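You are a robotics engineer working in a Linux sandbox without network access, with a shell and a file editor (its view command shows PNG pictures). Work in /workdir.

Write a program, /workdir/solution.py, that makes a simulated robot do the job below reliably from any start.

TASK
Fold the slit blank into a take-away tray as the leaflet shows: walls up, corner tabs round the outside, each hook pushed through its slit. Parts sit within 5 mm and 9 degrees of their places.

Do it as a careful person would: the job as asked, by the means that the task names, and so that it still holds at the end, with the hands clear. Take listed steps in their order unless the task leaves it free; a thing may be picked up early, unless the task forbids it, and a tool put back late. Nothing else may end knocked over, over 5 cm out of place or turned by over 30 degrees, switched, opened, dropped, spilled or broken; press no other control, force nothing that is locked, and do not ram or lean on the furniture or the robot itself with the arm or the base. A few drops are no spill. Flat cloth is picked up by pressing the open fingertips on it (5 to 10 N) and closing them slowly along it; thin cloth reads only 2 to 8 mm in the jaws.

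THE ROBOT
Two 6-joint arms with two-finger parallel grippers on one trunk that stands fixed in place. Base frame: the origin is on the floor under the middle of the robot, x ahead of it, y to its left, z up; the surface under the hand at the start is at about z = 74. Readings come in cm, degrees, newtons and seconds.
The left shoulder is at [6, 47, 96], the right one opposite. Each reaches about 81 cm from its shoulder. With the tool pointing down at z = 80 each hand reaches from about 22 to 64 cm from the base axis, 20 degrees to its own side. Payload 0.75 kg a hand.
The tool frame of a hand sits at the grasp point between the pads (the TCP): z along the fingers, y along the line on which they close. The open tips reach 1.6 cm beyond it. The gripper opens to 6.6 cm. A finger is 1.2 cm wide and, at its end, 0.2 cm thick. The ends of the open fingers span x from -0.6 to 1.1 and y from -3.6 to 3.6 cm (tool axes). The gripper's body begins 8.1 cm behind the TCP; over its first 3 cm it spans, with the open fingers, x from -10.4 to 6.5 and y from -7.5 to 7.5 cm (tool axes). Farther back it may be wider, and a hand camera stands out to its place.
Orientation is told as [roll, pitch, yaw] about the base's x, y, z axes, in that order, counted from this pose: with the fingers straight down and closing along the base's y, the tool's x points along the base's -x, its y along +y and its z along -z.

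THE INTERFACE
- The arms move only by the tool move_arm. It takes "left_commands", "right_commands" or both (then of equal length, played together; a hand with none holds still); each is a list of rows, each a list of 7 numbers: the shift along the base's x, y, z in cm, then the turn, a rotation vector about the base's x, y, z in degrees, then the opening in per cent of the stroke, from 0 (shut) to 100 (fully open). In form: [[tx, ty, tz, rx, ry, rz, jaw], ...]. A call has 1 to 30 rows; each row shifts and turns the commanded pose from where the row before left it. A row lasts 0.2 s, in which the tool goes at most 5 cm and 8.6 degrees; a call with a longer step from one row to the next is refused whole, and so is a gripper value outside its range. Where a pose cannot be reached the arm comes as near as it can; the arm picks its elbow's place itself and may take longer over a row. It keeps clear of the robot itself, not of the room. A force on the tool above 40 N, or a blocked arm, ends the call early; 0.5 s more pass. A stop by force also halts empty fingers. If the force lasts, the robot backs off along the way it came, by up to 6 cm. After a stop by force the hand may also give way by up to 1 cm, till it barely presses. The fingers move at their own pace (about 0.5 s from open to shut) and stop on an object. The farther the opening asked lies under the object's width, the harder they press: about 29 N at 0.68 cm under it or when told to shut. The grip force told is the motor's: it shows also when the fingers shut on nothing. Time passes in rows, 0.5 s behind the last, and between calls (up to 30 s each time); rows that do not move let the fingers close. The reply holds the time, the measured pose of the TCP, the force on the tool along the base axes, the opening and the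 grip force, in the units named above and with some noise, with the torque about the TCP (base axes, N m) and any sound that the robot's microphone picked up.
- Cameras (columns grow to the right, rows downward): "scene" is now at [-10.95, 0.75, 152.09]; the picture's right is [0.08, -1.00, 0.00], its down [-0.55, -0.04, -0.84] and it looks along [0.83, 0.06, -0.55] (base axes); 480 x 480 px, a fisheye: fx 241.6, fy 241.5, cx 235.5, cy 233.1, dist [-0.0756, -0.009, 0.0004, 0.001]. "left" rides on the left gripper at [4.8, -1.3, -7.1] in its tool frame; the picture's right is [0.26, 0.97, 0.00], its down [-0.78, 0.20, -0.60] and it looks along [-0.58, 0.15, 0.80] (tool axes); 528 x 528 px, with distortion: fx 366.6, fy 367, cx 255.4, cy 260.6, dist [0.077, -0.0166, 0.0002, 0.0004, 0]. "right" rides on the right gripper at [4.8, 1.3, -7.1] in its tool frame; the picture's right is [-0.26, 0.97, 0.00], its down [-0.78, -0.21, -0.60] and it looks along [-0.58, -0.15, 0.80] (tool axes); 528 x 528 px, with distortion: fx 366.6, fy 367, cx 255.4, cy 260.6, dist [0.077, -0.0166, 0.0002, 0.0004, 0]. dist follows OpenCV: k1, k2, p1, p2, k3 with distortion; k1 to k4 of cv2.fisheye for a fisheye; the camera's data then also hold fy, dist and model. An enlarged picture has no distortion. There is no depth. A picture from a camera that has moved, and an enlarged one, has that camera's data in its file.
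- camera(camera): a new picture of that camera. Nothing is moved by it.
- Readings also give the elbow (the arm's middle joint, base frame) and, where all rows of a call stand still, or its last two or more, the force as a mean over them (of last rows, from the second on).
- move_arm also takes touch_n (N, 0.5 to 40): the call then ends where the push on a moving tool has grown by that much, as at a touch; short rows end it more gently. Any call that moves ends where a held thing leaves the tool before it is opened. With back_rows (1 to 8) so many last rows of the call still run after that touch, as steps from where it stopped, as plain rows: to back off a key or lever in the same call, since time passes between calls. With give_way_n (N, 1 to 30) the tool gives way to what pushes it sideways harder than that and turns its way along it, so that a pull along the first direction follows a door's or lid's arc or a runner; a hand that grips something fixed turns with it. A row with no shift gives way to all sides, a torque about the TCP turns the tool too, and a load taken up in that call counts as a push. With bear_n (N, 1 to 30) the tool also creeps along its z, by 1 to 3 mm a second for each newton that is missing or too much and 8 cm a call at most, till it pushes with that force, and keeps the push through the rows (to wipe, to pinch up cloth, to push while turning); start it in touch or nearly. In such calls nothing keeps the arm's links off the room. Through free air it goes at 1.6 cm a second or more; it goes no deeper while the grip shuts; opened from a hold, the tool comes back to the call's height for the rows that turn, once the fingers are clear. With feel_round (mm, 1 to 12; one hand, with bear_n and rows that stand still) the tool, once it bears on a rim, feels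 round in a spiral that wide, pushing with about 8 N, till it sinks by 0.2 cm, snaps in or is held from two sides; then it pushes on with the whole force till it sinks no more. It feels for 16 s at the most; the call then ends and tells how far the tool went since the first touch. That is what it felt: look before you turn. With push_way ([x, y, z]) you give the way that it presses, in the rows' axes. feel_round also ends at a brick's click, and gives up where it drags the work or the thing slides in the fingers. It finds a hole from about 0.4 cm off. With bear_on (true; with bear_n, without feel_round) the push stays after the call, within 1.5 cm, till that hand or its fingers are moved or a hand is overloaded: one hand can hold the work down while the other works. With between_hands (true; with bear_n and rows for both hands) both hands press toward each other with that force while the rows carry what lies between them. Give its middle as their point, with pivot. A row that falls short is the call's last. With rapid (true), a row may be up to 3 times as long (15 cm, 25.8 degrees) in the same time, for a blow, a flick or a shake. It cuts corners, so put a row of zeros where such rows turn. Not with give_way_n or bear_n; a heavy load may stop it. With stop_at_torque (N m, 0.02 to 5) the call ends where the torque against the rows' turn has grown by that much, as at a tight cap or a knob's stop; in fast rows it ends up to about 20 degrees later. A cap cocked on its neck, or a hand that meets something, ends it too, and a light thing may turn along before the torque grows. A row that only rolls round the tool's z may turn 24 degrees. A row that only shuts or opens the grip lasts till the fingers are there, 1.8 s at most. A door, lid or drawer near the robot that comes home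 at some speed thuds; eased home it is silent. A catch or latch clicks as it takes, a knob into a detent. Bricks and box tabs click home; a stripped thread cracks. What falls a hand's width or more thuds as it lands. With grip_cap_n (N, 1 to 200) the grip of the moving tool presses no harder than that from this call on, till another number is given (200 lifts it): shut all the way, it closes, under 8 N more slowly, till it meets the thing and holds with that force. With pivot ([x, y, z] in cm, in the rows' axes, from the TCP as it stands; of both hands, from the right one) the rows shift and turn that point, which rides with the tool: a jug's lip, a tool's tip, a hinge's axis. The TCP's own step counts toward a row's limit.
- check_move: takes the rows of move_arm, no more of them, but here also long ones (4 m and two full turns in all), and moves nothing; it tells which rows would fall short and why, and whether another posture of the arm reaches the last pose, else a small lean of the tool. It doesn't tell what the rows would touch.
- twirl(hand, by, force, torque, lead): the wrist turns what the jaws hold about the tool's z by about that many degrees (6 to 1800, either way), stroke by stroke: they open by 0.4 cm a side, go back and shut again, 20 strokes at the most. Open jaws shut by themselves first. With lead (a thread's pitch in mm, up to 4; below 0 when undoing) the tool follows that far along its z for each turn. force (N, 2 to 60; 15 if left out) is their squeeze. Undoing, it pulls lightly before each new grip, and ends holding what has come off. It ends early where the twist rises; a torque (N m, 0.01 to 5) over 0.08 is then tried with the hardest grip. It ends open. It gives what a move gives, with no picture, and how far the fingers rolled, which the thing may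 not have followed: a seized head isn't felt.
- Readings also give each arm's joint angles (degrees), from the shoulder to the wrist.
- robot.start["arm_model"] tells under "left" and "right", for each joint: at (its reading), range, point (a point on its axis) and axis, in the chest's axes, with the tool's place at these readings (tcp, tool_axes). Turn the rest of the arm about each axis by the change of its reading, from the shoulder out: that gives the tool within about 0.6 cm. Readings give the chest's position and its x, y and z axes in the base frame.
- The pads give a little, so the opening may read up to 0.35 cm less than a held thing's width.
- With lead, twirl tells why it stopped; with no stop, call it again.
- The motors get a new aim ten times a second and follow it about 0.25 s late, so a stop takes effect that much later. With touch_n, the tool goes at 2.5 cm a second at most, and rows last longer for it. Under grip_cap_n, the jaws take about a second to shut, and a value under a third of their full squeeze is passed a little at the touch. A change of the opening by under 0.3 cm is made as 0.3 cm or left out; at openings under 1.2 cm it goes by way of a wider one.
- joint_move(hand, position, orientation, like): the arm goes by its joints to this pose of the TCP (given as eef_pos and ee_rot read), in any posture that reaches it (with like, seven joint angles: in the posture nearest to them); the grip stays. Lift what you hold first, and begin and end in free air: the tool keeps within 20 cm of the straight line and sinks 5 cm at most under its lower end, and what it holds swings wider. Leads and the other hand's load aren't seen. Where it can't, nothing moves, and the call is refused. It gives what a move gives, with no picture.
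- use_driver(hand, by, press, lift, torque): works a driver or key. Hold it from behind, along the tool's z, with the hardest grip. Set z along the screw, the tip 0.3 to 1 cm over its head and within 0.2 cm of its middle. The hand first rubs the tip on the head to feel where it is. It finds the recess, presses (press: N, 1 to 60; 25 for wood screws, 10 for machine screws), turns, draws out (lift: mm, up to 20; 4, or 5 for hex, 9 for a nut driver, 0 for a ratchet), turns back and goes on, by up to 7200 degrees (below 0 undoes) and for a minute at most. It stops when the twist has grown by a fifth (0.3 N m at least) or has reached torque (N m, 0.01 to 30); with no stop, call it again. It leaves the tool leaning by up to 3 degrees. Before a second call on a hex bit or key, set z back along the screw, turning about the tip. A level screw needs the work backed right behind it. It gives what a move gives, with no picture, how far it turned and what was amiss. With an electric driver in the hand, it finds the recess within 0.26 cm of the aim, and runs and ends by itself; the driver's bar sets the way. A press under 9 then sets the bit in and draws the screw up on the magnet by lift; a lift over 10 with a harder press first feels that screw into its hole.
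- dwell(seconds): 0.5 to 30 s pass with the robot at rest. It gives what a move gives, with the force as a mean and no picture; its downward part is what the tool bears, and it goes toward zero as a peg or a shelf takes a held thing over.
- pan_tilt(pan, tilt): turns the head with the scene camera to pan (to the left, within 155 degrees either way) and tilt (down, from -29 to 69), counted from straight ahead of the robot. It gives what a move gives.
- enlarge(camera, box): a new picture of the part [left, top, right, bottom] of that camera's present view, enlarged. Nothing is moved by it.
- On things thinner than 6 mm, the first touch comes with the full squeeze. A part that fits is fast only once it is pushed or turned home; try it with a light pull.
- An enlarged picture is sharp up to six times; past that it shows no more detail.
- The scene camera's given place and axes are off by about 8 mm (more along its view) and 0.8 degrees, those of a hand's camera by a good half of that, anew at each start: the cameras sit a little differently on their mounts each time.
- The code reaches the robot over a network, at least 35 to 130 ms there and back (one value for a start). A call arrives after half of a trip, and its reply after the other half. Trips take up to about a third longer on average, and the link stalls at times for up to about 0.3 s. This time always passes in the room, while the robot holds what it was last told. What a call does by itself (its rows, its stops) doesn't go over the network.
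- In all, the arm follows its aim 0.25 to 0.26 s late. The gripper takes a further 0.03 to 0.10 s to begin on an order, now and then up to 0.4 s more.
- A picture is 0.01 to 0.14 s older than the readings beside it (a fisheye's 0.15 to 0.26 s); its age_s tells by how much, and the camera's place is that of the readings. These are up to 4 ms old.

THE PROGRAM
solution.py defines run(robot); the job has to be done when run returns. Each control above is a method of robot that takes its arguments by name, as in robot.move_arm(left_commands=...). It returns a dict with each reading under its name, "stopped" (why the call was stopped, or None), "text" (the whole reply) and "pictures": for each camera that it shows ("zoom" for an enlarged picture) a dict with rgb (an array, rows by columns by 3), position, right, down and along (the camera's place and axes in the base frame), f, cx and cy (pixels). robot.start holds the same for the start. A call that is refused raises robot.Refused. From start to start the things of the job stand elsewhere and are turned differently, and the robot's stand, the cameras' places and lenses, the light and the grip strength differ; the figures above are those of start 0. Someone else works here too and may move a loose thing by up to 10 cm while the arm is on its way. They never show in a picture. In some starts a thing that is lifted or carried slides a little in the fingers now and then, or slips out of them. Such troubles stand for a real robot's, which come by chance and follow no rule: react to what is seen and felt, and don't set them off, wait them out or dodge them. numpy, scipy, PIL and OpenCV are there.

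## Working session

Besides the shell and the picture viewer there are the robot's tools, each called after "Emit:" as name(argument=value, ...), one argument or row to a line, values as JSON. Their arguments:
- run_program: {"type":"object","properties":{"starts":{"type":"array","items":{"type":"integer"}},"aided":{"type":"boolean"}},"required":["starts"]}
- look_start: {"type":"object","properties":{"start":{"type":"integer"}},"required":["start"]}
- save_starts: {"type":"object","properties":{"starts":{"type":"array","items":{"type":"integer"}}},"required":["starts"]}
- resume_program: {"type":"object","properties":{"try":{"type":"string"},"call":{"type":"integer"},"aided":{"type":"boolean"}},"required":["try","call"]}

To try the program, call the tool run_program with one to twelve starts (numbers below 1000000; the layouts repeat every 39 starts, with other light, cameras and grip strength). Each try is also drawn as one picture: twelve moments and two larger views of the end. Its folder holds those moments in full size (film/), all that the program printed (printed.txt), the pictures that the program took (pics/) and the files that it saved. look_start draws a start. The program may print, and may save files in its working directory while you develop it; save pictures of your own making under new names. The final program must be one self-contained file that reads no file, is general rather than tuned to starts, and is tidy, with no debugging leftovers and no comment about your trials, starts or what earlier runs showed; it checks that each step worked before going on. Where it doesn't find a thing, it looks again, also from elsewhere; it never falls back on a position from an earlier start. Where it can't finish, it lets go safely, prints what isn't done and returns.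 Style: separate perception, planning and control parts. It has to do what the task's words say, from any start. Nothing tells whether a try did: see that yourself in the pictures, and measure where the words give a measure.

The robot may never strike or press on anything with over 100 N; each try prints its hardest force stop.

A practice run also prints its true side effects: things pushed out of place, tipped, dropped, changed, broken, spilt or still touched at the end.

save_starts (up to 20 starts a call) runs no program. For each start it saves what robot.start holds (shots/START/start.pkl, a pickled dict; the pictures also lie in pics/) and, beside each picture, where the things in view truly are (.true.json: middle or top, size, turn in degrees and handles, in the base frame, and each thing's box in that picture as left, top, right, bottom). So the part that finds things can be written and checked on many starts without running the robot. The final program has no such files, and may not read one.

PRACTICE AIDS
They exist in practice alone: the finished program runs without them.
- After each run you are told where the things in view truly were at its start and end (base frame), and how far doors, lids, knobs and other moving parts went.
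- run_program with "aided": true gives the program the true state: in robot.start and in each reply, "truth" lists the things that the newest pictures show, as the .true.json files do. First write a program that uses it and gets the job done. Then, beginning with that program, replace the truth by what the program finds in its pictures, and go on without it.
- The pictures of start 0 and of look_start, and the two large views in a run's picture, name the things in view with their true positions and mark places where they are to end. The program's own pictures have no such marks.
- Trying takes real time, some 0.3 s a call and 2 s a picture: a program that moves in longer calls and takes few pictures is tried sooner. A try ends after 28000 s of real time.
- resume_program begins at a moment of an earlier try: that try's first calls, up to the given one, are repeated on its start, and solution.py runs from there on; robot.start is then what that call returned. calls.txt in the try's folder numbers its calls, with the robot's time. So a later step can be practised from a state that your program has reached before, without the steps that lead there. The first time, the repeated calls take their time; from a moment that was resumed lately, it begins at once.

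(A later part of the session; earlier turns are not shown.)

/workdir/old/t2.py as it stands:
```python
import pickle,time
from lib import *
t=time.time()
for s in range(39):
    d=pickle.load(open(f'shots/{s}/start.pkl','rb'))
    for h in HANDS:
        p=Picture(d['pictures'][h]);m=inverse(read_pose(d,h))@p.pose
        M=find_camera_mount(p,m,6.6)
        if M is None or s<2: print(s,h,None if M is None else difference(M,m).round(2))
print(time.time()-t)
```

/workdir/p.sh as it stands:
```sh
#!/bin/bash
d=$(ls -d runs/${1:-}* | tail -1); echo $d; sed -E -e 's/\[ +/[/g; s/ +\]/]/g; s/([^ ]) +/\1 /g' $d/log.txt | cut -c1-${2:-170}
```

```bash
cd /workdir; cat src/d_fit.py src/e_room.py
```

```text
# ---------------------------------------------------------------- perception: the blank's pose and folds

class Outline:
    """Points on the blank's cut edges and creases."""

    def __init__(self):
        points, normals, owner, crease = [], [], [], []
        for index, panel in enumerate(PANELS.values()):
            for edge in panel.cut + ([panel.root] if panel.parent else []):
                a, b = edge
                length = np.linalg.norm(b - a)
                count = int(max(3, length / (0.16 if length < 3.5 else 0.4)))
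                margin = min(0.25, 0.13 / length)
                for share in np.linspace(margin, 1 - margin, count):
                    points.append([*(a + share * (b - a)), CARD / 2])
                    normals.append([(b - a)[1] / length, -(b - a)[0] / length, 0])
                    owner.append(index)
                    crease.append(edge is panel.root)
        self.points, self.normals, self.owner, self.crease = map(np.array, (points, normals, owner, crease))

    @staticmethod
    def placed(frames, points, owner):
        T = np.array(list(frames.values()))[owner]
        return np.einsum("nij,nj->ni", T[:, :3, :3], points) + T[:, :3, 3]

    @staticmethod
    def turned(frames, vectors, owner):
        return np.einsum("nij,nj->ni", np.array(list(frames.values()))[owner, :3, :3], vectors)

    @staticmethod
    def first_hit(frames, eye, targets, skip):
        """For rays from the eye through the targets: at what share of the way they first meet another panel."""
        nearest = np.full(len(targets), np.inf)
        for index, (name, panel) in enumerate(PANELS.items()):
            back = inverse(frames[name])
            start = apply(back, eye)
            ray = apply(back, targets) - start
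            share = (CARD / 2 - start[2]) / np.where(np.abs(ray[:, 2]) < 1e-9, 1e-9, ray[:, 2])
            spot = start[:2] + share[:, None] * ray[:, :2]
            crossings = np.zeros(len(targets), int)
            for ring in panel.rings:
                a, b = ring[:, None], np.roll(ring, -1, axis=0)[:, None]
                spans = (a[..., 1] > spot[:, 1]) != (b[..., 1] > spot[:, 1])
                rise = np.where(spans, b[..., 1] - a[..., 1], 1)
                crossings += (spans & (spot[:, 0] < a[..., 0] + (spot[:, 1] - a[..., 1]) / rise
                                       * (b[..., 0] - a[..., 0]))).sum(axis=0)
            hit = (crossings % 2 == 1) & (share > 0) & (skip != index)
            nearest[hit] = np.minimum(nearest, share)[hit]
        return nearest


OUTLINE = Outline()


class Belief:
    """What is known of the blank (pose, crease angles) and of the errors in the robot's readings.

    One Gaussian over all of it; each picture narrows it by fitting the blank's outline.
    """
    PLACE, ANGLES = np.array([0, 1, 5]), np.arange(6, 18)
    ERRORS = {"left": np.arange(18, 24), "right": np.arange(24, 30), "scene": np.arange(30, 36)}
    JOINT_DOUBT = vec(0.6, 0.8, 0.8, 1.5, 1.5, 2.5)
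    SCENE_DOUBT = vec(0.6, 0.6, 0.8, 0.6, 0.6, 0.6)

    def __init__(self, kinematics):
        self.kinematics = kinematics
        self.mounts, self.tints = {}, {}
        self.x = np.r_[0, 0, TABLE, 0, 0, -90, np.zeros(30)]
        self.P = np.diag(np.r_[30, 30, 0.1, 0.02, 0.02, 90, np.full(12, 0.3),
                               self.JOINT_DOUBT, self.JOINT_DOUBT, self.SCENE_DOUBT]**2)

    def copy(self):
        twin = Belief(self.kinematics)
        twin.mounts, twin.tints, twin.x, twin.P = self.mounts, self.tints, self.x.copy(), self.P.copy()
        return twin

    def blank(self, x=None):
        x = self.x if x is None else x
        return pose(from_rotvec((x[3], x[4], 0)) @ turn(UP, x[5]), x[:3])

    def place(self):
        return self.x[self.PLACE]

    def index(self, flap):
        return self.ANGLES[FLAPS.index(flap)]

    def angles(self):
        return dict(zip(FLAPS, self.x[self.ANGLES]))

    def frames(self, x=None):
        x = self.x if x is None else x
        T = self.blank(x)
        return {name: T @ frame for name, frame in fold(x[self.ANGLES]).items()}

    def tool(self, hand, joints, x=None):
        x = self.x if x is None else x
        return self.kinematics[hand].forward(joints + x[self.ERRORS[hand]])

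    def camera(self, source, picture, joints=None, x=None):
        x = self.x if x is None else x
        if source == "scene":
            return nudged(picture.pose, x[self.ERRORS["scene"]])
        return self.tool(source, joints[source], x) @ self.mounts[source]

    def loosen(self, indices, doubt):
        self.P[indices, indices] += np.square(doubt)

    def loosen_hand(self, hand, joints, share):
        """The errors of an arm's readings change as it moves."""
        back = np.linalg.pinv(self.kinematics[hand].jacobian(joints), 0.02)
        errors = self.ERRORS[hand]
        self.P[np.ix_(errors, errors)] += back @ np.diag((share * vec(0.3, 0.3, 0.3, 1, 1, 1))**2) @ back.T

    def forget(self, indices, values, doubt):
        self.x[indices] = values
        self.P[indices, :] = 0
        self.P[:, indices] = 0
        self.P[indices, indices] = np.square(doubt)

    def expect(self, flap, angle, doubt):
        self.forget([self.index(flap)], angle, doubt)

    def observe(self, forecast, measured, doubt):
        """Takes in measurements, given how they follow from the state."""
        expected = forecast(self.x)
        J = np.column_stack([(forecast(self.x + step) - expected) / 0.01 for step in 0.01 * np.eye(len(self.x))])
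        gain = self.P @ J.T @ np.linalg.inv(J @ self.P @ J.T + doubt**2 * np.eye(len(J)))
        self.x, self.P = self.x + gain @ (measured - expected), self.P - gain @ J @ self.P

    def feel(self, hand, joints, flap):
        """Takes in that a flap lies between the shut fingertips."""
        line = TIP + np.outer((-2, 2), (1, 0, 0))
        self.observe(lambda x: apply(inverse(self.frames(x)[flap]) @ self.tool(hand, joints, x), line)[:, 2], CARD / 2, 0.08)


class View:
    """A picture, sorted into card, table and what the robot or the leaflet hides."""
    PLATE = np.array([(x, y, z) for x, z in ((PLATE_FRONT, PLATE_BOTTOM), (PLATE_FRONT, PLATE_TOP), (-5, PLATE_TOP))
                      for y in (0, 4)], float)

    def __init__(self, belief, picture, source, joints, openings, leaflet=None):
        self.picture, self.source, self.joints = picture, source, joints
        self.back = inverse(belief.camera(source, picture, joints))
        self.hidden = np.zeros(picture.grey.shape, np.uint8)
        tools = {hand: belief.tool(hand, joints[hand]) for hand in HANDS}
        for hand, tool in tools.items():
            self.hide_hand(hand, tool, openings[hand])
        for y in range(-56, 56, 4):
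            self.hide(self.PLATE + vec(0, y, 0))
        if leaflet is not None:
            face = apply(on_table(leaflet), leaflet_points(np.linspace(-1, 1, 9), np.linspace(0, 1, 6))).reshape(9, 6, 3)
            for i, j in np.ndindex(8, 5):
                self.hide(face[i:i + 2, j:j + 2].reshape(4, 3))
        self.hidden = cv2.dilate(self.hidden, np.ones((5, 5) if source == "scene" else (13, 13), np.uint8))
        if source == "scene":
            grey_spots = [(x, y, PLATE_TOP) for x in (8, 12, 14, 15.5) for y in range(-30, 31, 3)]
        else:
            grey_spots = apply(tools[source], [finger_section(openings[source], side, height)[:2].mean(axis=0)
                                               for side in (1, -1) for height in np.linspace(1.2, 3, 15)])
        uv = self.pixels(grey_spots)
        uv = uv[picture.inside(uv)]
        tint = cv2.GaussianBlur(picture.brown, (0, 0), 1.0)
        if len(uv) >= 20:
            belief.tints[source] = np.clip(np.median(sample(tint, uv)), -0.05, 0.04)
        tint -= belief.tints.get(source, 0.0)
        self.card, self.table = (tint > 0.05) & (self.hidden == 0), (tint < -0.04) & (self.hidden == 0)

    def pixels(self, points):
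        return self.picture.pixels(apply(self.back, points))

    def fill(self, mask, points):
        X = apply(self.back, points)
        if (X[:, 2] > np.hypot(X[:, 0], X[:, 1]) / 2).any():
            cv2.fillConvexPoly(mask, cv2.convexHull(np.rint(self.picture.pixels(X)).astype(np.int32)), 1)

    def hide(self, points):
        self.fill(self.hidden, points)

    def hide_hand(self, hand, tool, opening):
        slack = 0 if hand == self.source else 0.5
        around = np.array([(i, j, k) for i in (1, -1) for j in (1, -1) for k in (1, -1)])
        for side in (1, -1):
            finger = np.vstack([finger_section(opening, side, height) for height in (0, 2, 4, 5.5, 6.5)])
            self.hide(apply(tool, (finger[:, None] + slack * around).reshape(-1, 3)))
        if hand != self.source:
            for ball in hand_balls(hand, opening):
                self.hide(apply(tool, ball[:3] + (ball[3] + slack) * around))


class EdgeFit:
    """A belief fitted to one view: the state, how many of its edges were found, and how many pixels gainsay it."""
    RANGES = {"end": (0, 128), "side": (0, 96), "tab": (-16, 96), "hook": (-8, 128)}

    def __init__(self, belief, view):
        self.belief, self.view, self.picture = belief, view, view.picture
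        self.free = np.r_[0:18, belief.ERRORS[view.source]]
        self.x, self.P, self.count, self.shown = belief.x, belief.P, 0, 0
        self.refine(*self.rough(belief.x.copy()))
        self.card, self.table = self.evidence()
        self.mismatch = self.gainsaying(self.silhouette(self.x, PANELS))

    def camera(self, x):
        return self.belief.camera(self.view.source, self.picture, self.view.joints, x)

    def project(self, x, points, owner):
        return self.picture.pixels(apply(inverse(self.camera(x)), OUTLINE.placed(self.belief.frames(x), points, owner)))

    def edges(self, x, border=4):
        """The outline's points that stand against the table: place on their panels, pixels and pixel normals."""
        frames, camera = self.belief.frames(x), self.camera(x)
        eye, back = camera[:3, 3], inverse(camera)
        world = OUTLINE.placed(frames, OUTLINE.points, OUTLINE.owner)
        keep = self.picture.inside(self.picture.pixels(apply(back, world)), border)
        keep &= ~OUTLINE.crease | (np.r_[0, x[Belief.ANGLES]][OUTLINE.owner] > 15)
        world, points, owner = world[keep], OUTLINE.points[keep], OUTLINE.owner[keep]
        outward = OUTLINE.turned(frames, OUTLINE.normals[keep], owner)
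        face = OUTLINE.turned(frames, np.tile(UP, (len(owner), 1)), owner)
        tangent = np.cross(face, outward)
        ray = world - eye
        ray /= np.linalg.norm(ray, axis=1)[:, None]
        across = np.cross(tangent, ray)
        length = np.linalg.norm(across, axis=1)
        across *= (np.sign((across * outward).sum(axis=1)) / (length + 1e-9))[:, None]
        rim = np.sign((across * face).sum(axis=1))
        cut_seen = (outward * ray).sum(axis=1) < 0
        points = points + np.outer(rim * np.where(cut_seen, 0.3, 0.5) * CARD, UP)
        world = OUTLINE.placed(frames, points, owner)
        good = length > 0.3
        for offset, beyond in ((-0.08, 0.998), (0.1, np.inf), (0.2, np.inf)):
            share = OUTLINE.first_hit(frames, eye, world + offset * across, owner)
            good &= (share >= beyond) | (OUTLINE.crease[keep] & (offset < 0) & (share > 0.97))
        uv = self.picture.pixels(apply(back, world))
        along = self.picture.pixels(apply(back, world + 0.01 * tangent)) - uv
        out = self.picture.pixels(apply(back, world + 0.01 * across)) - uv
        normal = np.c_[-along[:, 1], along[:, 0]] / (np.linalg.norm(along, axis=1)[:, None] + 1e-9)
        normal *= np.sign((normal * out).sum(axis=1))[:, None]
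        return points[good], owner[good], uv[good], normal[good]

    def jacobian(self, x, points, owner, uv):
        J = np.zeros((len(uv), 2, len(x)))
        for k in self.free:
            moved = x.copy()
            moved[k] += 0.01
            J[:, :, k] = (self.project(moved, points, owner) - uv) / 0.01
        return J

    def rough(self, x):
        """A search through the belief's range for the state whose outline has card inside and table outside."""
        rng = np.random.default_rng(0)
        points, owner, uv, normal = self.edges(x, border=-30)
        if len(uv) < 10:
            return x, 4.0
        J = self.jacobian(x, points, owner, uv)
        root = np.linalg.cholesky(self.belief.P + 1e-10 * np.eye(len(x)))
        _, size, ways = np.linalg.svd((J @ root).reshape(-1, len(x)), full_matrices=False)
        size = size / np.sqrt(len(uv))
        ways = ways[:max(1, int((size > 0.7).sum()))]
        moves = (J @ root @ ways.T).astype(np.float32)
        mean, spread, width = np.zeros(len(ways)), np.eye(len(ways)) * 1.4, size[0]
        for _ in range(10):
            blur = float(np.clip(width / 3, 1.5, 10))
            smooth = cv2.GaussianBlur(self.picture.brown, (0, 0), blur)
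            shown = cv2.GaussianBlur(self.view.hidden.astype(np.float32), (0, 0), blur / 2) < 0.2
            gx, gy = (np.pad(-blur * np.gradient(smooth, axis=a)[1:-1, 1:-1], 1) * shown for a in (1, 0))
            tries = mean + rng.standard_normal((900, len(ways))) @ spread.T
            at = np.rint(uv[:, :, None] + moves @ tries.T.astype(np.float32))
            at = np.clip(at, 0, self.picture.size - 1).astype(int)
            step = gx[at[:, 1], at[:, 0]] * normal[:, :1] + gy[at[:, 1], at[:, 0]] * normal[:, 1:]
            score = np.clip(step / 0.08, -1, 1).sum(axis=0) - 0.5 * (tries**2).sum(axis=1)
            best = tries[np.argsort(-score)[:50]]
            mean = best.mean(axis=0)
            spread = np.linalg.cholesky(1.3 * np.atleast_2d(np.cov(best.T)) + 1e-8 * np.eye(len(ways)))
            width = np.sqrt(np.square(moves @ spread).sum() / len(uv))
            if width < 2.5:
                break
        return x + root @ ways.T @ mean, width

    def match(self, uv, normal, reach):
        """Offset along each normal to the nearest step from card to table, and whether there is one."""
        colour, offsets = steps_along(self.picture.brown, uv, normal, reach)
        score = colour / 0.035
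        offset, _ = best_step(np.minimum(score, 3 + 0.3 * score) * np.exp(-0.5 * (offsets / reach)**2), offsets)
        height = score[np.arange(len(uv)), np.abs(offsets - offset[:, None]).argmin(axis=1)]
        spot = uv + offset[:, None] * normal
        return offset, (height > 1) & (sample(self.view.hidden, spot) == 0) & self.picture.inside(spot)

    def refine(self, x, width):
        information = np.linalg.inv(self.belief.P)
        for reach in (np.clip(3 * width, 10, 20), 8, 6, 4, 3, 3):
            points, owner, uv, normal = self.edges(x)
            if len(uv) < 10:
                return
            shown = sample(self.view.hidden, uv) == 0
            offset, found = self.match(uv, normal, reach)
            J = np.einsum("nik,ni->nk", self.jacobian(x, points, owner, uv), normal)
            change = np.zeros(len(x))
            for _ in range(6):
                weight = (found & shown) / 2.0**2 / (1 + ((offset - J @ change) / (reach / 3))**2)
                H = (J.T * weight) @ J + information
                change = np.linalg.solve(H, (J.T * weight) @ offset - information @ (x - self.belief.x))
            x = x + change
        P = np.linalg.inv(H)
        self.x, self.P = x, (P + P.T) / 2
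        self.count = int((found & shown & (np.abs(offset - J @ change) < 2)).sum())
        self.shown = int(shown.sum())

    def evidence(self):
        """Sure card that hangs together with the blank, and sure table where the blank could be, at half size."""
        near = np.zeros_like(self.view.hidden)
        blank = inverse(self.view.back) @ inverse(self.camera(self.x)) @ self.belief.blank(self.x)
        block = np.array([(i, j, k) for i in (0, 5.2) for j in (0, 5.3) for k in (0, 4)])
        for i, j in np.ndindex(8, 6):
            self.view.fill(near, apply(blank, block + vec(5.2 * (i - 4), 5.3 * (j - 3), 0)))
        lit = self.picture.grey > 0.3 * np.percentile(self.picture.grey[::4, ::4], 80)
        card, table = (cv2.erode(kind * near, np.ones((5, 5), np.uint8))[::2, ::2].copy()
                       for kind in (self.view.card & lit, self.view.table))
        patches = cv2.connectedComponents(card)[1]
        return card * np.isin(patches, patches[self.silhouette(self.x, PANELS) > 0]), table

    def silhouette(self, x, names):
        mask = np.zeros(self.view.hidden[::2, ::2].shape, np.uint8)
        frames, back = self.belief.frames(x), inverse(self.camera(x))
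        for name in names:
            T = back @ frames[name]
            rims = [self.picture.pixels(apply(T, rim + np.linspace(-0.5, 0.5, 5)[:, None, None] * CARD * UP))
                    for rim in PANELS[name].rims]
            for layer in zip(*rims):
                cv2.fillPoly(mask, [np.rint(4 * rim).astype(np.int32) for rim in layer], 1, shift=3)
        return mask

    def gainsaying(self, mask):
        return cv2.countNonZero(mask & self.table) + cv2.countNonZero(self.card & ~mask)

    def wrong_flap(self):
        """The flap that at another angle would explain the picture much better, and that angle; else None."""
        best, found = 0.8 * self.mismatch - 25, None
        for flap in FLAPS:
            family = [flap]
            for name in FLAPS:
                if PANELS[name].parent in family:
                    family.append(name)
            rest = self.silhouette(self.x, [name for name in PANELS if name not in family]) if best > 0 else None
            x = self.x.copy()
            for angle in ramp(*self.RANGES[flap[0]], 4) if best > 0 else ():
                x[self.belief.index(flap)] = angle
                mismatch = self.gainsaying(rest | self.silhouette(x, family))
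                mismatch += 0.2 * abs(angle - self.x[self.belief.index(flap)])
                if mismatch < best:
                    best, found = mismatch, (flap, angle)
        return found

    def good(self):
        return (self.count > max(80, 0.85 * self.shown)
                or self.count > 0.6 * self.shown - 12 and self.mismatch < 150 + 2 * self.count)


def fit_blank(belief, view):
    """The best fit to a view; flaps that it gainsays are sought through their whole range."""
    best = EdgeFit(belief, view)
    for _ in range(4):
        wrong = best.wrong_flap()
        if wrong is None:
            break
        trial = best.belief.copy()
        trial.expect(*wrong, 5)
        fit = EdgeFit(trial, view)
        if fit.mismatch >= best.mismatch or fit.shown - fit.count > best.shown - best.count + 10:
            break
        best = fit
    return best


# ---------------------------------------------------------------- perception: the table from the head camera

LEAFLET_WIDTH, LEAFLET_DEPTH, LEAFLET_HEIGHT = 42.0, 19.3, 26.5


def leaflet_points(across, up):
    """A grid on the leaflet's face, across from -1 to 1 and up from 0 to 1; y points away from the reader."""
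    return np.array([(a * LEAFLET_WIDTH / 2, (h - 1) * LEAFLET_DEPTH / 2, h * LEAFLET_HEIGHT) for a in across for h in up])


def look_up(image, view, places, points):
    """The image's values at these points of a thing, for each of its places; zero outside the picture."""
    uv = np.clip(np.rint(view.pixels(apply(on_table(places), points))).astype(int) + 1, 0, len(image) + 1)
    return np.pad(image, 1)[uv[..., 1], uv[..., 0]]


def narrow_down(score, place, step, finest):
    """Climbs from a place (x, y, heading) to the best one nearby, in ever smaller steps."""
    while True:
        places = place + grid(*[np.arange(-3, 4)] * 3) * vec(1, 1, 2.5) * step
        scores = score(places, step)
        place = places[scores >= scores.max() - 1e-4].mean(axis=0)
        if step <= finest:
            return scores.max(), place
        step /= 2


def seek(score, places, finest):
    """The best of these places after narrowing down the few most likely ones, and its score."""
    scores = np.concatenate([score(part, 2.0) for part in np.array_split(places, len(places) // 4000 + 1)])
    results = []
    for _ in range(4):
        start = places[scores.argmax()]
        results.append(narrow_down(score, start, 1.0, finest))
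        scores[(np.abs(places - start) < (5, 5, 15)).all(axis=1)] = -np.inf
    return max(results, key=lambda result: result[0])


def leaflet_score(view):
    """Rates places of the leaflet by how its rim steps from white paper down to what lies around."""
    shade = np.log(view.picture.grey + 10)
    shown = (view.hidden == 0).astype(np.float32)
    paper = shown * ~view.table * (1 - 0.7 * view.card)

    def score(places, step):
        count = 5 if step > 1 else 12
        rims = []
        for inset in (0.8 * step + 0.12, -0.8 * step - 0.12):
            a, h = 1 - 2 * inset / LEAFLET_WIDTH, inset / LEAFLET_HEIGHT
            rims.append(np.vstack([leaflet_points(np.linspace(-0.9, 0.9, 2 * count), [h]),
                                   leaflet_points(np.linspace(-0.9, 0.9, count), [1 - h]),
                                   leaflet_points([-a, a], np.linspace(0.08, 0.9, count))]))
        inner, outer = (look_up(shade, view, places, rim) for rim in rims)
        weight = look_up(paper, view, places, rims[0]) * look_up(shown, view, places, rims[1])
        return (np.tanh((inner - outer) / 0.35) * weight).mean(axis=1)

    return score


def find_leaflet(view):
    """The leaflet's place (x, y, heading), or None."""
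    places = grid(np.arange(44, 90, 2.0), np.arange(-50, 51, 2.0), np.arange(-150, -29, 6.0))
    score, place = seek(leaflet_score(view), places, 0.25)
    return place if score > 0.18 else None


def find_blank(view, belief):
    """The place (x, y, heading) at which the blank, folded as believed, covers most card and least table, or None."""
    points = np.vstack([apply(frame, PANELS[name].patches) for name, frame in fold(belief.x[belief.ANGLES]).items()])
    image = cv2.GaussianBlur(view.card.astype(np.float32) - view.table, (0, 0), 1.5)

    def score(places, step):
        return look_up(image, view, places, points[::3] if step > 1 else points).mean(axis=1)

    heading = belief.place()[2]
    places = grid(np.arange(16, 62, 3.0), np.arange(-42, 43, 3.0), heading + np.arange(-90, 90, 10.0))
    best, place = seek(score, places, 0.25)
    return place if best > 0.25 else None


def find_table(view):
    """Points that span the part of the table top that is seen."""
    xs, ys = np.arange(15.0, 75), np.arange(-55.0, 56)
    points = grid(xs, ys, [0])
    top = look_up(view.table, view, [(0, 0, 0)], points).reshape(len(xs), len(ys)).astype(np.uint8)
    return points[cv2.morphologyEx(top, cv2.MORPH_OPEN, np.ones((3, 3), np.uint8)).ravel() > 0, :2]


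def sight_plate(belief, picture):
    """Corrects the head camera's pose by the front edge of the robot's own plate."""
    points = np.array([(PLATE_FRONT, y, PLATE_TOP) for y in np.arange(-30, 31, 2.0)])

    def pixels(x):
        return picture.pixels(apply(inverse(belief.camera("scene", picture, x=x)), points))

    uv = pixels(belief.x)
    reach = 3 * picture.focal[1] / np.linalg.norm(picture.pose[:3, 3] - points.mean(axis=0))
    offset, height = best_step(*steps_along(np.log(picture.grey + 10), uv, np.tile(vec(0, 1), (len(uv), 1)), reach))
    good = (height > 0.15) & picture.inside(uv + np.outer(offset, (0, 1)))
    if good.sum() < 8:
        return
    good &= np.abs(offset - np.median(offset[good])) < reach / 6
    belief.observe(lambda x: pixels(x)[good, 1], uv[good, 1] + offset[good], reach / 6)


class Room:
    """What bounds the work: the robot's plate, the leaflet and the rim of the table."""
    PLATE_GAP, LEAFLET_GAP = vec(0.7, 0.3), 1.2

    def __init__(self):
        self.leaflet, self.table = None, None

    def extend_table(self, points):
        known = [] if self.table is None else [self.table.points[self.table.vertices]]
        self.table = ConvexHull(np.vstack(known + [points[:, :2]]))

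    def table_margin(self, points):
        sides = self.table.equations
        return -(points[..., :2] @ sides[:, :2].T + sides[:, 2]).max(axis=-1)

    def clearance(self, points, light=False):
        """How far points keep beyond the gaps; for light card, a want of room at the leaflet counts less."""
        ahead = points[..., 0] - PLATE_FRONT - self.PLATE_GAP[0]
        beyond = np.maximum(points[..., 2] - PLATE_TOP, PLATE_BOTTOM - 0.7 - points[..., 2]) - self.PLATE_GAP[1]
        clear = np.where((ahead > 0) & (beyond > 0), np.hypot(ahead, beyond), np.maximum(ahead, beyond))
        if self.leaflet is None:
            return clear
        x, y, z = np.moveaxis(apply(inverse(on_table(self.leaflet)), points), -1, 0)
        slope = arctan(LEAFLET_DEPTH / 2, LEAFLET_HEIGHT)
        before = z * sin(slope) - (y + LEAFLET_DEPTH / 2) * cos(slope)
        outside = np.maximum(before, np.maximum(np.abs(x) - LEAFLET_WIDTH / 2, z - LEAFLET_HEIGHT) - 1)
        outside -= self.LEAFLET_GAP
        return np.minimum(clear, np.maximum(outside, outside / 6) if light else outside)
```

```bash
cd /workdir; cat src/g_ctrl.py; cat harness.py; cat t2.py
```

```text
# ---------------------------------------------------------------- control: the arms

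class Trouble(Exception):
    """A step could not be done."""


class Arm:
    """One arm's readings and command, with the sag and the play that lie between the two."""
    SAG = vec(0, 1.19, 1.2, 4, 4, 4)                    # degrees per metre of lever
    PLAY = vec(0.16, 0.25, 0.39, 0.16, 0.16, 0.12)      # degrees, without load
    PLAY_BY_LOAD = vec(0, 0.65, 0, 0, 0, 0)             # degrees per metre of lever
    STIFFNESS = vec(1.1, 4.2, 4.2, 3.0, 3.0, 3.0)       # N m per degree
    STILL = vec(0.04, 0.06, 0.06, 0.05, 0.05, 0.1)      # degrees: a smaller step is left out

    def __init__(self, start, hand):
        self.hand, self.kinematics = hand, Kinematics(start, hand)
        self.joints = np.delete(start[hand + "_joint angles"], 2)
        self.read(start)
        self.goal = self.joints.copy()
        self.aim = self.joints + self.SAG * self.levers(self.joints) + vec(0, 0.27, 0, 0, 0, 0)
        self.heading, self.load = np.zeros(6), np.zeros(6)
        self.jaw = STROKE

    def read(self, reply):
        self.pose = read_pose(reply, self.hand)
        told = np.delete(reply[self.hand + "_joint angles"], 2)
        solved = self.kinematics.solve(self.pose, told)
        self.joints = told if solved is None or np.abs(solved - told).max() > 1.5 else solved
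        self.opening = reply[self.hand + "_opening"]
        self.force = np.array(reply[self.hand + "_wrist_force"])

    def levers(self, joints):
        """The levers (m) at which the weights of the upper arm, the forearm and the hand hang on each joint."""
        T, points, axes = self.kinematics.chain(joints)
        rise = [np.cross(axes, p - points)[:, 2] / 100 for p in (points[2], points[3], T[:3, 3])]
        return rise[0] * (np.arange(6) < 2) + rise[1] * (np.arange(6) < 3) + 0.5 * rise[2]

    def load_for(self, force, point):
        """By how much the aims must lie beyond the joints for this point of the tool to push with this force."""
        T, points, axes = self.kinematics.chain(self.joints)
        return np.cross(axes, apply(T, point) - points) @ force / 100 / self.STIFFNESS

    def aims_for(self, path, load, free):
        """Joint aims that lead the joints through these angles in spite of their sag and play."""
        aims, at = [], self.joints if free else self.goal
        loaded = (np.abs(load) > 0.5 * self.PLAY) & (np.arange(6) != 1)
        growing = np.abs(load) > np.abs(self.load) + 0.2 * self.PLAY
        self.heading = np.where(loaded & growing, np.sign(load), self.heading)
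        for k, joints in enumerate(path):
            against = loaded & ((joints - at) * load < 0) & (self.heading * load > 0)
            moving = np.abs(joints - at) > np.where(against, 0.6 * self.PLAY, self.STILL)
            self.heading = np.where(moving, np.sign(joints - at), self.heading)
            at = np.where(moving, joints, at)
            levers = self.levers(at)
            aims.append(at + self.SAG * levers + self.heading * (self.PLAY + self.PLAY_BY_LOAD * np.abs(levers))
                        + self.load + (load - self.load) * (k + 1) / len(path))
        self.load, self.goal = load, at
        return aims

    def aim_at(self, joints, load, heading):
        levers = self.levers(joints)
        self.goal, self.load, self.heading = joints, load, heading
        return joints + self.SAG * levers + heading * (self.PLAY + self.PLAY_BY_LOAD * np.abs(levers)) + load

    def learn(self, before, gain=0.5):
        """After a move that nothing held up: where a joint came to rest tells where its aim truly lies."""
        moved = np.abs(self.joints - before) > 2 * self.STILL
        short = (self.goal - self.joints) * self.heading > 0
        self.aim = self.aim + gain * np.clip(self.joints - self.goal, -1, 1) * (moved | short)


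class Rig:
    """Moves the hands to poses in the blank's frame, as far as the belief knows the readings' errors."""
    TRAVEL_HEIGHT, PARK = 10.0, vec(30, 35, TABLE + 14)
    TIP_BIAS = 0.17     # the fingertips meet a surface this much lower than the cameras tell

    def __init__(self, robot):
        self.robot = robot
        self.arms = {hand: Arm(robot.start, hand) for hand in HANDS}
        self.belief = Belief({hand: arm.kinematics for hand, arm in self.arms.items()})
        self.clicks = 0

    def take(self, reply):
        self.clicks += "click" in reply["text"]
        for arm in self.arms.values():
            arm.read(reply)
        return reply

    def rest(self, seconds=0.5):
        self.take(self.robot.dwell(seconds=seconds))

    def tool(self, hand, joints=None):
        return inverse(self.belief.blank()) @ self.belief.tool(hand, self.arms[hand].joints if joints is None else joints)

    def tip(self, hand):
        return apply(self.tool(hand), TIP)

    def joints_for(self, hand, T, near=None):
        joints = self.arms[hand].kinematics.solve(self.belief.blank() @ T, near)
        if joints is None:
            raise Trouble("the %s hand cannot reach" % hand)
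        return joints - self.belief.x[self.belief.ERRORS[hand]]

    def load_for(self, hand, force, point=TIP):
        return self.arms[hand].load_for(self.belief.blank()[:3, :3] @ force, point)

    def rows(self, hand, aims, jaws):
        arm = self.arms[hand]
        poses = [arm.kinematics.forward(q) for q in [arm.aim] + aims]
        return [[*map(float, difference(b, a)), float(np.clip(100 * jaw / STROKE, 0, 100))]
                for a, b, jaw in zip(poses, poses[1:], jaws)]

    def split(self, aims, jaws):
        """The same aims with others put in where a step is too long for one row."""
        steps = np.array([[max(np.linalg.norm(row[:3]) / 4.0, np.linalg.norm(row[3:6]) / 7.5)
                           for row in self.rows(hand, aims[hand], jaws[hand])] for hand in aims])
        counts = np.maximum(1, np.ceil(steps.max(axis=0))).astype(int)
        finer = {hand: [a + (b - a) * (k + 1) / n for a, b, n in zip([self.arms[hand].aim] + path, path, counts)
                        for k in range(n)] for hand, path in aims.items()}
        return finer, {hand: list(np.repeat(jaws[hand], counts)) for hand in aims}

    def send(self, aims, jaws, loose=False, **options):
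        """Plays joint aims and openings (lists of equal length by hand); loose: the card may leave the pads."""
        while any(aims.values()):
            aims, jaws = self.split(aims, jaws)
            commands = {hand + "_commands": self.rows(hand, aims[hand][:30], jaws[hand][:30]) for hand in aims}
            reply = self.take(self.robot.move_arm(**commands, **options))
            slip = re.search(r"row (\d+).*left the tool", reply["stopped"] or "")
            fault = reply["stopped"] or ("a pose was out of reach" if "out of reach" in reply["text"] else None)
            played = int(slip.group(1)) if slip else 30
            for hand in aims:
                arm = self.arms[hand]
                arm.aim, arm.jaw = aims[hand][:played][-1], jaws[hand][:played][-1]
                aims[hand], jaws[hand] = aims[hand][played:], jaws[hand][played:]
                if fault:
                    balance = arm.aim_at(arm.joints.copy(), np.zeros(6), np.zeros(6))
                    arm.aim = balance if slip else arm.joints.copy()
            if fault and not (slip and loose):
                raise Trouble(fault)

    def route(self, hand, poses, speed=2.5, spin=6.0, free=True):
        """Joint angles that lead the tool through these poses, at most so many cm and degrees a row."""
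        arm = self.arms[hand]
        path = [arm.joints if free else arm.goal]
        at = self.tool(hand, path[0])
        for T in poses:
            d = difference(T, at)
            for share in ramp(0, 1, 1 / max(1, np.linalg.norm(d[:3]) / speed, np.linalg.norm(d[3:]) / spin))[1:]:
                path.append(self.joints_for(hand, between(at, T, share), path[-1]))
            at = T
        return path[1:]

    def lead(self, hand, path, opening=None, free=True, force=(0, 0, 0), point=TIP, **options):
        """Goes through joint angles; free: nothing touches the hand. Else a point of it comes to push with a force."""
        arm, before = self.arms[hand], self.arms[hand].joints
        jaws = list(np.broadcast_to(arm.jaw if opening is None else opening, len(path)))
        self.send({hand: arm.aims_for(path, self.load_for(hand, force, point), free)}, {hand: jaws}, **options)
        if free:
            arm.learn(before)

    def follow(self, hand, poses, opening=None, speed=2.5, free=True, **options):
        self.lead(hand, self.route(hand, poses, speed, free=free), opening, free, **options)

    def settle(self, hand, T, within=0.07):
        for _ in range(5):
            self.follow(hand, [T])
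            if np.linalg.norm(self.tip(hand) - apply(T, TIP)) < within:
                break

    def grip(self, hand, opening, **options):
        self.send({hand: [self.arms[hand].aim]}, {hand: [opening]}, loose=True, **options)

    def bear(self, hand, newtons, sink=0.0):
        """Sinks by the shoulder alone, which leaves the other joints' play as it is, and presses down."""
        arm, load = self.arms[hand], self.load_for(hand, -newtons * UP)
        shoulder = np.eye(6)[1]
        lever = np.radians(load[1] * arm.STIFFNESS[1] * 100 / newtons)
        start, aim = arm.aim, arm.aim_at(arm.joints + shoulder * sink / lever, load, shoulder)
        self.send({hand: [start + (aim - start) * k / 3 for k in (1, 2, 3)]}, {hand: [arm.jaw] * 3})

    def land(self, hand, T, within):
        """Sets the fingertips down lightly, after lining them up on the arc along which they will sink."""
        T = raised(T, -self.TIP_BIAS)
        spot = apply(T, TIP)
        arm = spot - apply(inverse(self.belief.blank()), self.arms[hand].kinematics.shoulder)
        way = np.r_[-arm[:2] * arm[2] / (arm[:2] @ arm[:2]), 1]
        for _ in range(5):
            for height in (0.85, 0.5):
                self.follow(hand, [pose(None, way * height) @ T])
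            off = self.tip(hand) - spot
            if np.linalg.norm(off - way * off[2]) < within:
                break
        self.bear(hand, 2, sink=off[2])

    def rise(self, hand, height):
        """Goes straight up, and on to the same pose with no load left."""
        self.arms[hand].goal = self.arms[hand].joints.copy()
        T = self.tool(hand)
        if self.tip(hand)[2] < height - 1:
            self.follow(hand, [raised(T, 0.3), raised(T, 1), at_height(T, height)], free=False, loose=True)

    def parked(self, hand):
        """Joint angles at which a hand is out of the way and may spin."""
        return self.arms[hand].kinematics.solve(tool_at(self.PARK * vec(1, 1 if hand == "left" else -1, 1), 180))

    def swing_through(self, hand, stops):
        path = [self.arms[hand].joints]
        for stop in stops:
            path += list(np.linspace(path[-1], stop, int(np.max(np.abs(stop - path[-1]) / vec(4, 4, 5, 6, 6, 7))) + 2)[1:])
        self.lead(hand, path[1:], STROKE)

    def park(self, hand):
        self.rise(hand, self.TRAVEL_HEIGHT)
        self.swing_through(hand, [np.r_[self.parked(hand)[:5], self.arms[hand].joints[5]]])

    def travel(self, hand, T):
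        """Brings the open hand to a pose from above; a long spin is made where the hand parks."""
        self.rise(hand, self.TRAVEL_HEIGHT)
        above, spin = self.joints_for(hand, at_height(T, self.TRAVEL_HEIGHT)), self.arms[hand].joints[5]
        detour = [np.r_[self.parked(hand)[:5], angle] for angle in (spin, above[5]) if abs(above[5] - spin) > 40]
        self.swing_through(hand, detour + [above, self.joints_for(hand, T, above)])


# ---------------------------------------------------------------- control: looking

class Eyes:
    """Takes pictures and keeps the belief and the room up to date with them."""
    HEAD_POSES = ((0, 52), (18, 46), (-18, 46), (0, 60))

    def __init__(self, rig):
        self.rig, self.robot, self.belief, self.room = rig, rig.robot, rig.belief, Room()
        self.head = None
        self.last_joints = {hand: arm.joints for hand, arm in rig.arms.items()}

    def picture(self, camera):
        return Picture(self.robot.camera(camera=camera)["pictures"][camera])

    def view(self, picture, source, leaflet):
        arms = self.rig.arms
        return View(self.belief, picture, source, {hand: arms[hand].joints for hand in HANDS},
                    {hand: arms[hand].opening for hand in HANDS}, leaflet)

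    def calibrate(self, hand):
        """Finds how the camera sits on the open hand; tells whether the fingers were seen well enough for that."""
        self.rig.rest()
        picture = self.picture(hand)
        told = inverse(self.rig.arms[hand].pose) @ picture.pose
        found = find_camera_mount(picture, told, STROKE)
        self.belief.mounts[hand] = told if found is None else found
        return found is not None

    def absorb(self, view):
        fit = fit_blank(self.belief, view)
        if fit.good():
            self.belief.x, self.belief.P = fit.x, fit.P
        return fit.good()

    def look(self, hand):
        """Looks at the blank from a hand; it must be about where it is thought to be."""
        self.rig.rest()
        joints = self.rig.arms[hand].joints
        self.belief.loosen_hand(hand, joints, min(1, 0.15 + np.abs(joints - self.last_joints[hand]).max() / 40))
        self.last_joints[hand] = joints
        if not self.absorb(self.view(self.picture(hand), hand, self.room.leaflet)):
            raise Trouble("the %s hand does not see the blank where it was" % hand)

    def survey(self):
        """Finds the leaflet, the table and the blank from the head, turning it elsewhere until it has."""
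        for head in self.HEAD_POSES:
            turned, self.head = head != self.head, head
            if turned:
                self.rig.take(self.robot.pan_tilt(pan=head[0], tilt=head[1]))
            self.rig.rest()
            picture = self.picture("scene")
            if turned:
                sight_plate(self.belief, picture)
            leaflet = find_leaflet(self.view(picture, "scene", None))
            if leaflet is not None:
                self.room.leaflet = leaflet
            if self.room.leaflet is None and head != self.HEAD_POSES[-1]:
                continue
            if self.locate(self.view(picture, "scene", self.room.leaflet)):
                return
        raise Trouble("the blank is not to be seen")

    def locate(self, view):
        place = find_blank(view, self.belief)
        if place is None:
            return False
        self.belief.forget(Belief.PLACE, place, vec(1, 1, 3))
        middle = np.clip(view.pixels([[*place[:2], TABLE]])[0], 70, view.picture.size - 70)
        box = [int(pixel) for pixel in np.r_[middle - 68, middle + 68]]
        close = Picture(self.robot.enlarge(camera="scene", box=box)["pictures"]["zoom"])
        if not self.absorb(self.view(close, "scene", self.room.leaflet)):
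            return False
        if self.room.table is None:
            self.room.extend_table(apply(self.belief.blank(), rim_points(self.belief.angles())))
        self.room.extend_table(find_table(view))
        return True


# ======== development harness ========
import pickle,time,glob,traceback
from PIL import Image, ImageDraw
import builtins
_log=None
def print(*a,**k):
    global _log
    _log=_log or open('log.txt','w');builtins.print(*a,file=_log,flush=True)
    if str(a[0]).startswith(('END','Not done','The tray')): builtins.print(' '.join(map(str,a))[:170])
np.set_printoptions(precision=2,suppress=True,linewidth=200)
SHORT={f:f[0][0].upper()+''.join('+' if k>0 else '-' for k in f[1:]) for f in FLAPS}
TNAMES={NAMES[f].replace(' tab',' corner tab'):f for f in FLAPS}
class D: n=0;pic=0;true={};new={};place=None;leaf=None;verbose=True;stop=None;resume=None;fit=None;t0=time.time();job=None;steps=999
TIME=Counter()
class Halt(BaseException): pass
class Counted:
    def __init__(s,r): s.r=r;s.start=r.start;s.Refused=r.Refused
    def __getattr__(s,k):
        if k.startswith('__'): raise AttributeError(k)
        f=getattr(s.r,k)
        def g(**a):
            D.n+=1;t=time.time();r=f(**a);D.reply=r;TIME[k+str(a.get('camera',''))[:1]]+=time.time()-t
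            for l in r.get('text','').split('\n'):
                if re.search('heard',l,re.I): print('   SOUND',D.n,l)
                if 'out of reach' in l: print('   REACH',D.n,l[-150:])
            if r.get('stopped'): print('   CUT',D.n,r['stopped'][:90])
            if r.get('pictures') and r.get('truth'):
                T={t['name']:t for t in r['truth']};b=T.get('slit tray blank')
                if b: D.place=vec(*b['centre'][:2],wrap(b['yaw']+90,180)-90,b['centre'][2]-74.1,b['tilt'])
                if 'tray leaflet' in T: D.leaf=vec(*T['tray leaflet']['centre'][:2],T['tray leaflet']['yaw'])
                D.new={TNAMES[k[16:]]:t['now'] for k,t in T.items() if k[16:] in TNAMES};D.true.update(D.new)
            return r
        return g
def overlay(fit):
    im=fit.picture.rgb.copy();v=fit.view
    im[v.hidden>0]=(im[v.hidden>0]*.7+vec(50,0,50)).astype(np.uint8)
    _,_,uv,n=fit.edges(fit.x)
    if len(uv):
        off,found=fit.match(uv,n,3);sh=sample(v.hidden,uv)==0
        for u,h,l in zip(uv,found&(abs(off)<2),sh):
            cv2.circle(im,(int(u[0]*16),int(u[1]*16)),16,(120,120,120) if not l else (0,255,0) if h else (255,0,0),-1,cv2.LINE_AA,4)
    return im
def save(im,t):
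    im=Image.fromarray(im);d=ImageDraw.Draw(im);d.rectangle([0,12,6*len(t)+4,24],fill=(0,0,0));d.text((2,12),t,fill=(255,255,0));im.save(f'v{D.pic:03d}.jpg',quality=88);D.pic+=1
_fit=fit_blank
def fit_blank(belief,view):
    t=time.time();f=_fit(belief,view);J=D.job;sd=np.sqrt(np.diag(f.P))
    ang=' '.join('%s=%.0f/%s%s'%(SHORT[k],f.x[i],'%.0f'%D.new[k] if k in D.new else '','?'*int(sd[i]>3.5)) for k in FLAPS for i in [belief.index(k)]
                 if (abs(f.x[i]-belief.x[i])>1.5 or belief.P[i,i]>4*f.P[i,i] or (view.source=='scene' and f.x[i]>3) or (k in D.new and abs(f.x[i]-D.new[k])>3)))
    src=view.source
    if src=='scene': where='at %s'%f.x[[0,1,5]].round(1)+('' if D.place is None else ' err %s'%(f.x[[0,1,5]]-D.place[:3]).round(1))+(' leaf %s'%(J.eyes.room.leaflet-(0 if D.leaf is None else D.leaf)).round(1) if J.eyes.room.leaflet is not None else ' NO LEAF')
    else:
        tip=lambda x:apply(inverse(belief.blank(x))@belief.tool(src,view.joints[src],x),TIP)
        where='d%s'%(tip(f.x)-tip(belief.x))+(' TILT %s'%D.place[3:] if D.place is not None and D.place[4]>.5 else '')
    line='v%d %s%s %d/%d m%d %s %s'%(D.pic,src[0].upper(),'' if f.good() else ' BAD',f.count,f.shown,f.mismatch,where,ang)
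    print('   ',line)
    pickle.dump(dict(call=D.n,x=belief.x,P=belief.P,mounts=belief.mounts,tints=belief.tints,source=src,joints=view.joints,openings={h:a.opening for h,a in J.rig.arms.items()},leaflet=J.eyes.room.leaflet,true=dict(D.true),new=D.new,place=D.place,fx=f.x),open(f'f{D.pic:03d}.pkl','wb'))
    save(overlay(f),line[:86]);return f
def desc(r):
    if r is None: return '-'
    if isinstance(r,Lift): return desc(r.grip)+'^%d/%.2g'%(r.top,r.follow)
    n=type(r).__name__
    if isinstance(r,Clamp): return '%s(%s,%.0f,%d,%d)'%(n,SHORT[r.wall],(inverse(crease_frame(r.wall,0))@r.frame)[1,3],r.heading,r.lean)
    if isinstance(r,CornerRole): return n+'%+d'%r.facing
    return n+'%.2f'%r.drawback
def hook(c,name,before=None,after=None):
    f=getattr(c,name)
    def g(s,*a,**k):
        if before: before(s,*a,**k)
        r=f(s,*a,**k)
        if after: after(s,r,*a,**k)
        return r
    setattr(c,name,g)
def dump(o):
    return {k:v for k,v in o.__dict__.items() if not isinstance(v,(Rig,Eyes,Skills,Planner,Belief,Room,Counted,Kinematics)) and k not in('arms','kinematics','faults','table')}
def parts(j): return [j,j.rig,j.eyes,j.skills,j.belief,j.eyes.room]+[j.rig.arms[h] for h in HANDS]
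def checkpoint(job):
    t=job.eyes.room.table
    pickle.dump(([dump(o) for o in parts(job)],None if t is None else t.points[t.vertices],D.true,D.start),open(f'ck{D.n}.pkl','wb'));D.ck=D.n
def announce(job,p):
    print('== [%d] %s m%.1f %s %s %s (%.0fs)'%(D.ck,p.step.name,p.margin,p.hand,desc(p.holder),desc(p.worker),time.time()-D.t0))
    D.steps-=1
    if D.steps<0 or (D.stop and D.stop in p.step.name): raise Halt
hook(Job,'advance',before=checkpoint)
hook(Job,'carry_out',before=announce)
hook(Job,'sequel',after=lambda s,r,p:r and print('  + %s m%.1f %s'%(r.step.name,r.margin,desc(r.worker))))
hook(Skills,'slide',before=lambda s,p,g:print('== [%d] slide'%D.ck,list(p),g))
hook(Skills,'check_grip',before=lambda s,h,f:print('    shut w%.2f'%s.rig.arms[h].opening,s.rig.tip(h),D.reply[h+'_gripper_force']))
hook(Rig,'land',after=lambda s,r,h,T,within:within<.1 and print('    landed',s.tip(h)-apply(T,TIP),'w%.2f'%s.arms[h].opening))
hook(Skills,'pinch',after=lambda s,r,h,role:print('    pinched w%.2f'%s.rig.arms[h].opening))
hook(Eyes,'calibrate',after=lambda s,r,h:r or print('NO MOUNT',h))
def run(robot):
    R=Counted(robot)
    if D.resume:
        state,table,D.true,R.start=pickle.load(open(glob.glob('/workdir/runs/%s*/ck%d.pkl'%D.resume)[0],'rb'));D.n=D.resume[1]
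    D.start={k:v for k,v in R.start.items() if k!='pictures'}
    job=D.job=Job(R)
    try:
        if D.resume:
            for o,d in zip(parts(job),state): o.__dict__.update(d)
            if table is not None: job.eyes.room.extend_table(table)
        else: job.get_ready()
        job.work();job.report()
    except Halt: print('halted')
    except Exception: print(traceback.format_exc());print('END crashed')
    print({k:int(v) for k,v in TIME.items()},'cpu %.0f'%time.process_time())
    print('END calls',D.n,'pics',D.pic,'%.0fs'%(time.time()-D.t0),' '.join('%s=%.0f'%(SHORT[f],D.true[f]) for f in FLAPS if f in D.true))
from lib import *
import pickle,sys,time
np.set_printoptions(precision=1,suppress=True,linewidth=200)
LAY=pickle.load(open('layouts.pkl','rb'));st=pickle.load(open('shots/0/start.pkl','rb'));K={h:Kinematics(st,h) for h in HANDS}
def desc(r):
    if r is None: return '-'
    if isinstance(r,Lift): return desc(r.grip)+'^%d/%.2g'%(r.top,r.follow)
    n=type(r).__name__
    if isinstance(r,Clamp): return '%s(%s%+d,%.0f,%d,%d)'%(n,r.wall[0][0],r.wall[1],(inverse(crease_frame(r.wall,0))@r.frame)[1,3],r.heading,r.lean)
    if isinstance(r,CornerRole): return n+'%+d'%r.facing
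    return n+'%.2f'%r.drawback
def sim(n,show):
    rng=np.random.default_rng(n);place,leaf,tb=LAY[n];room=Room();room.leaflet=leaf if leaf is not None else vec(70,0,-105)
    A=dict.fromkeys(FLAPS,0.);room.extend_table(tb);room.extend_table(apply(on_table(place),rim_points(A)));P=Planner(K,room)
    slides=0;cost=.8;worst=9;hold=None;t0=time.time();order='';draw=0
    while open_steps(A):
        p=None
        if hold and not locked(hold.worker.corner,A): p=P.cast(corner_step(hold.worker.corner,{**A,hold.holder.wall:90}),place[None],holding=hold)
        if p is None or p.margin<0: p=P.choose(open_steps(A),place,cost)
        hold=None
        if p is None: print(n,'STUCK',[s.name for g in open_steps(A) for s in g]);return
        if show: print('  ',p.step.name,'m %.1f'%p.margin,p.place,p.hand,desc(p.holder),desc(p.worker))
        if p.place is not None:
            pr=P.presses(A,place,p.place);order+='_' if len(pr)==2 else '!%d'%len(pr)
            place=p.place+rng.normal(size=3)*(.3,.3,1);slides+=1;cost+=1.5;continue
        cost=.8;worst=min(worst,p.margin);w=p.worker;h=p.holder;g=getattr(h,'grip',h);draw=max(draw,g.drawback)
        if isinstance(g,Clamp): A[g.wall]=max(A[g.wall],50)
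        if isinstance(w,Pin):
            A[w.wall]=springs_back_to(h.top-3);order+='c'+(w.wall[0][0] if w.wall in ENDS else 'BF'[w.wall[1]<0])
            if w.wall in ENDS: A['tab',w.wall[1],1]=A['tab',w.wall[1],-1]=25
        elif isinstance(w,Overfold): A[w.wall]=94;order+='o'
        elif w is None: order+='r'
        else:
            hold=p;A[w.flap]={Twist:53,Curl:94,Tuck:90}[type(w)];order+={Twist:'t',Curl:'u',Tuck:'k'}[type(w)]+("'" if w.drawback else '')
            if isinstance(w,Tuck): A[h.wall]=90
        if p.margin<0: order+='(%.1f)'%p.margin
    print(n,'slides',slides,'worst %.1f'%worst,'draw %.1f'%draw,order,'%.0fs'%(time.time()-t0),flush=True)
if __name__=='__main__':
    for n in map(int,sys.argv[2:]): sim(n,int(sys.argv[1]))
```

```bash
cd /workdir; ls runs | tail -14; for s in 0 1; do ./p.sh 062_start$s\$ 2>/dev/null | head -1; done; ls -d runs/062*
```

```text
060_start2
061_start2
062_start0
062_start1
062_start14
062_start15
062_start17
062_start24
062_start26
062_start28
062_start3
062_start31
062_start5
062_start7


runs/062_start0
runs/062_start1
runs/062_start14
runs/062_start15
runs/062_start17
runs/062_start24
runs/062_start26
runs/062_start28
runs/062_start3
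runs/062_start31
runs/062_start5
runs/062_start7
```

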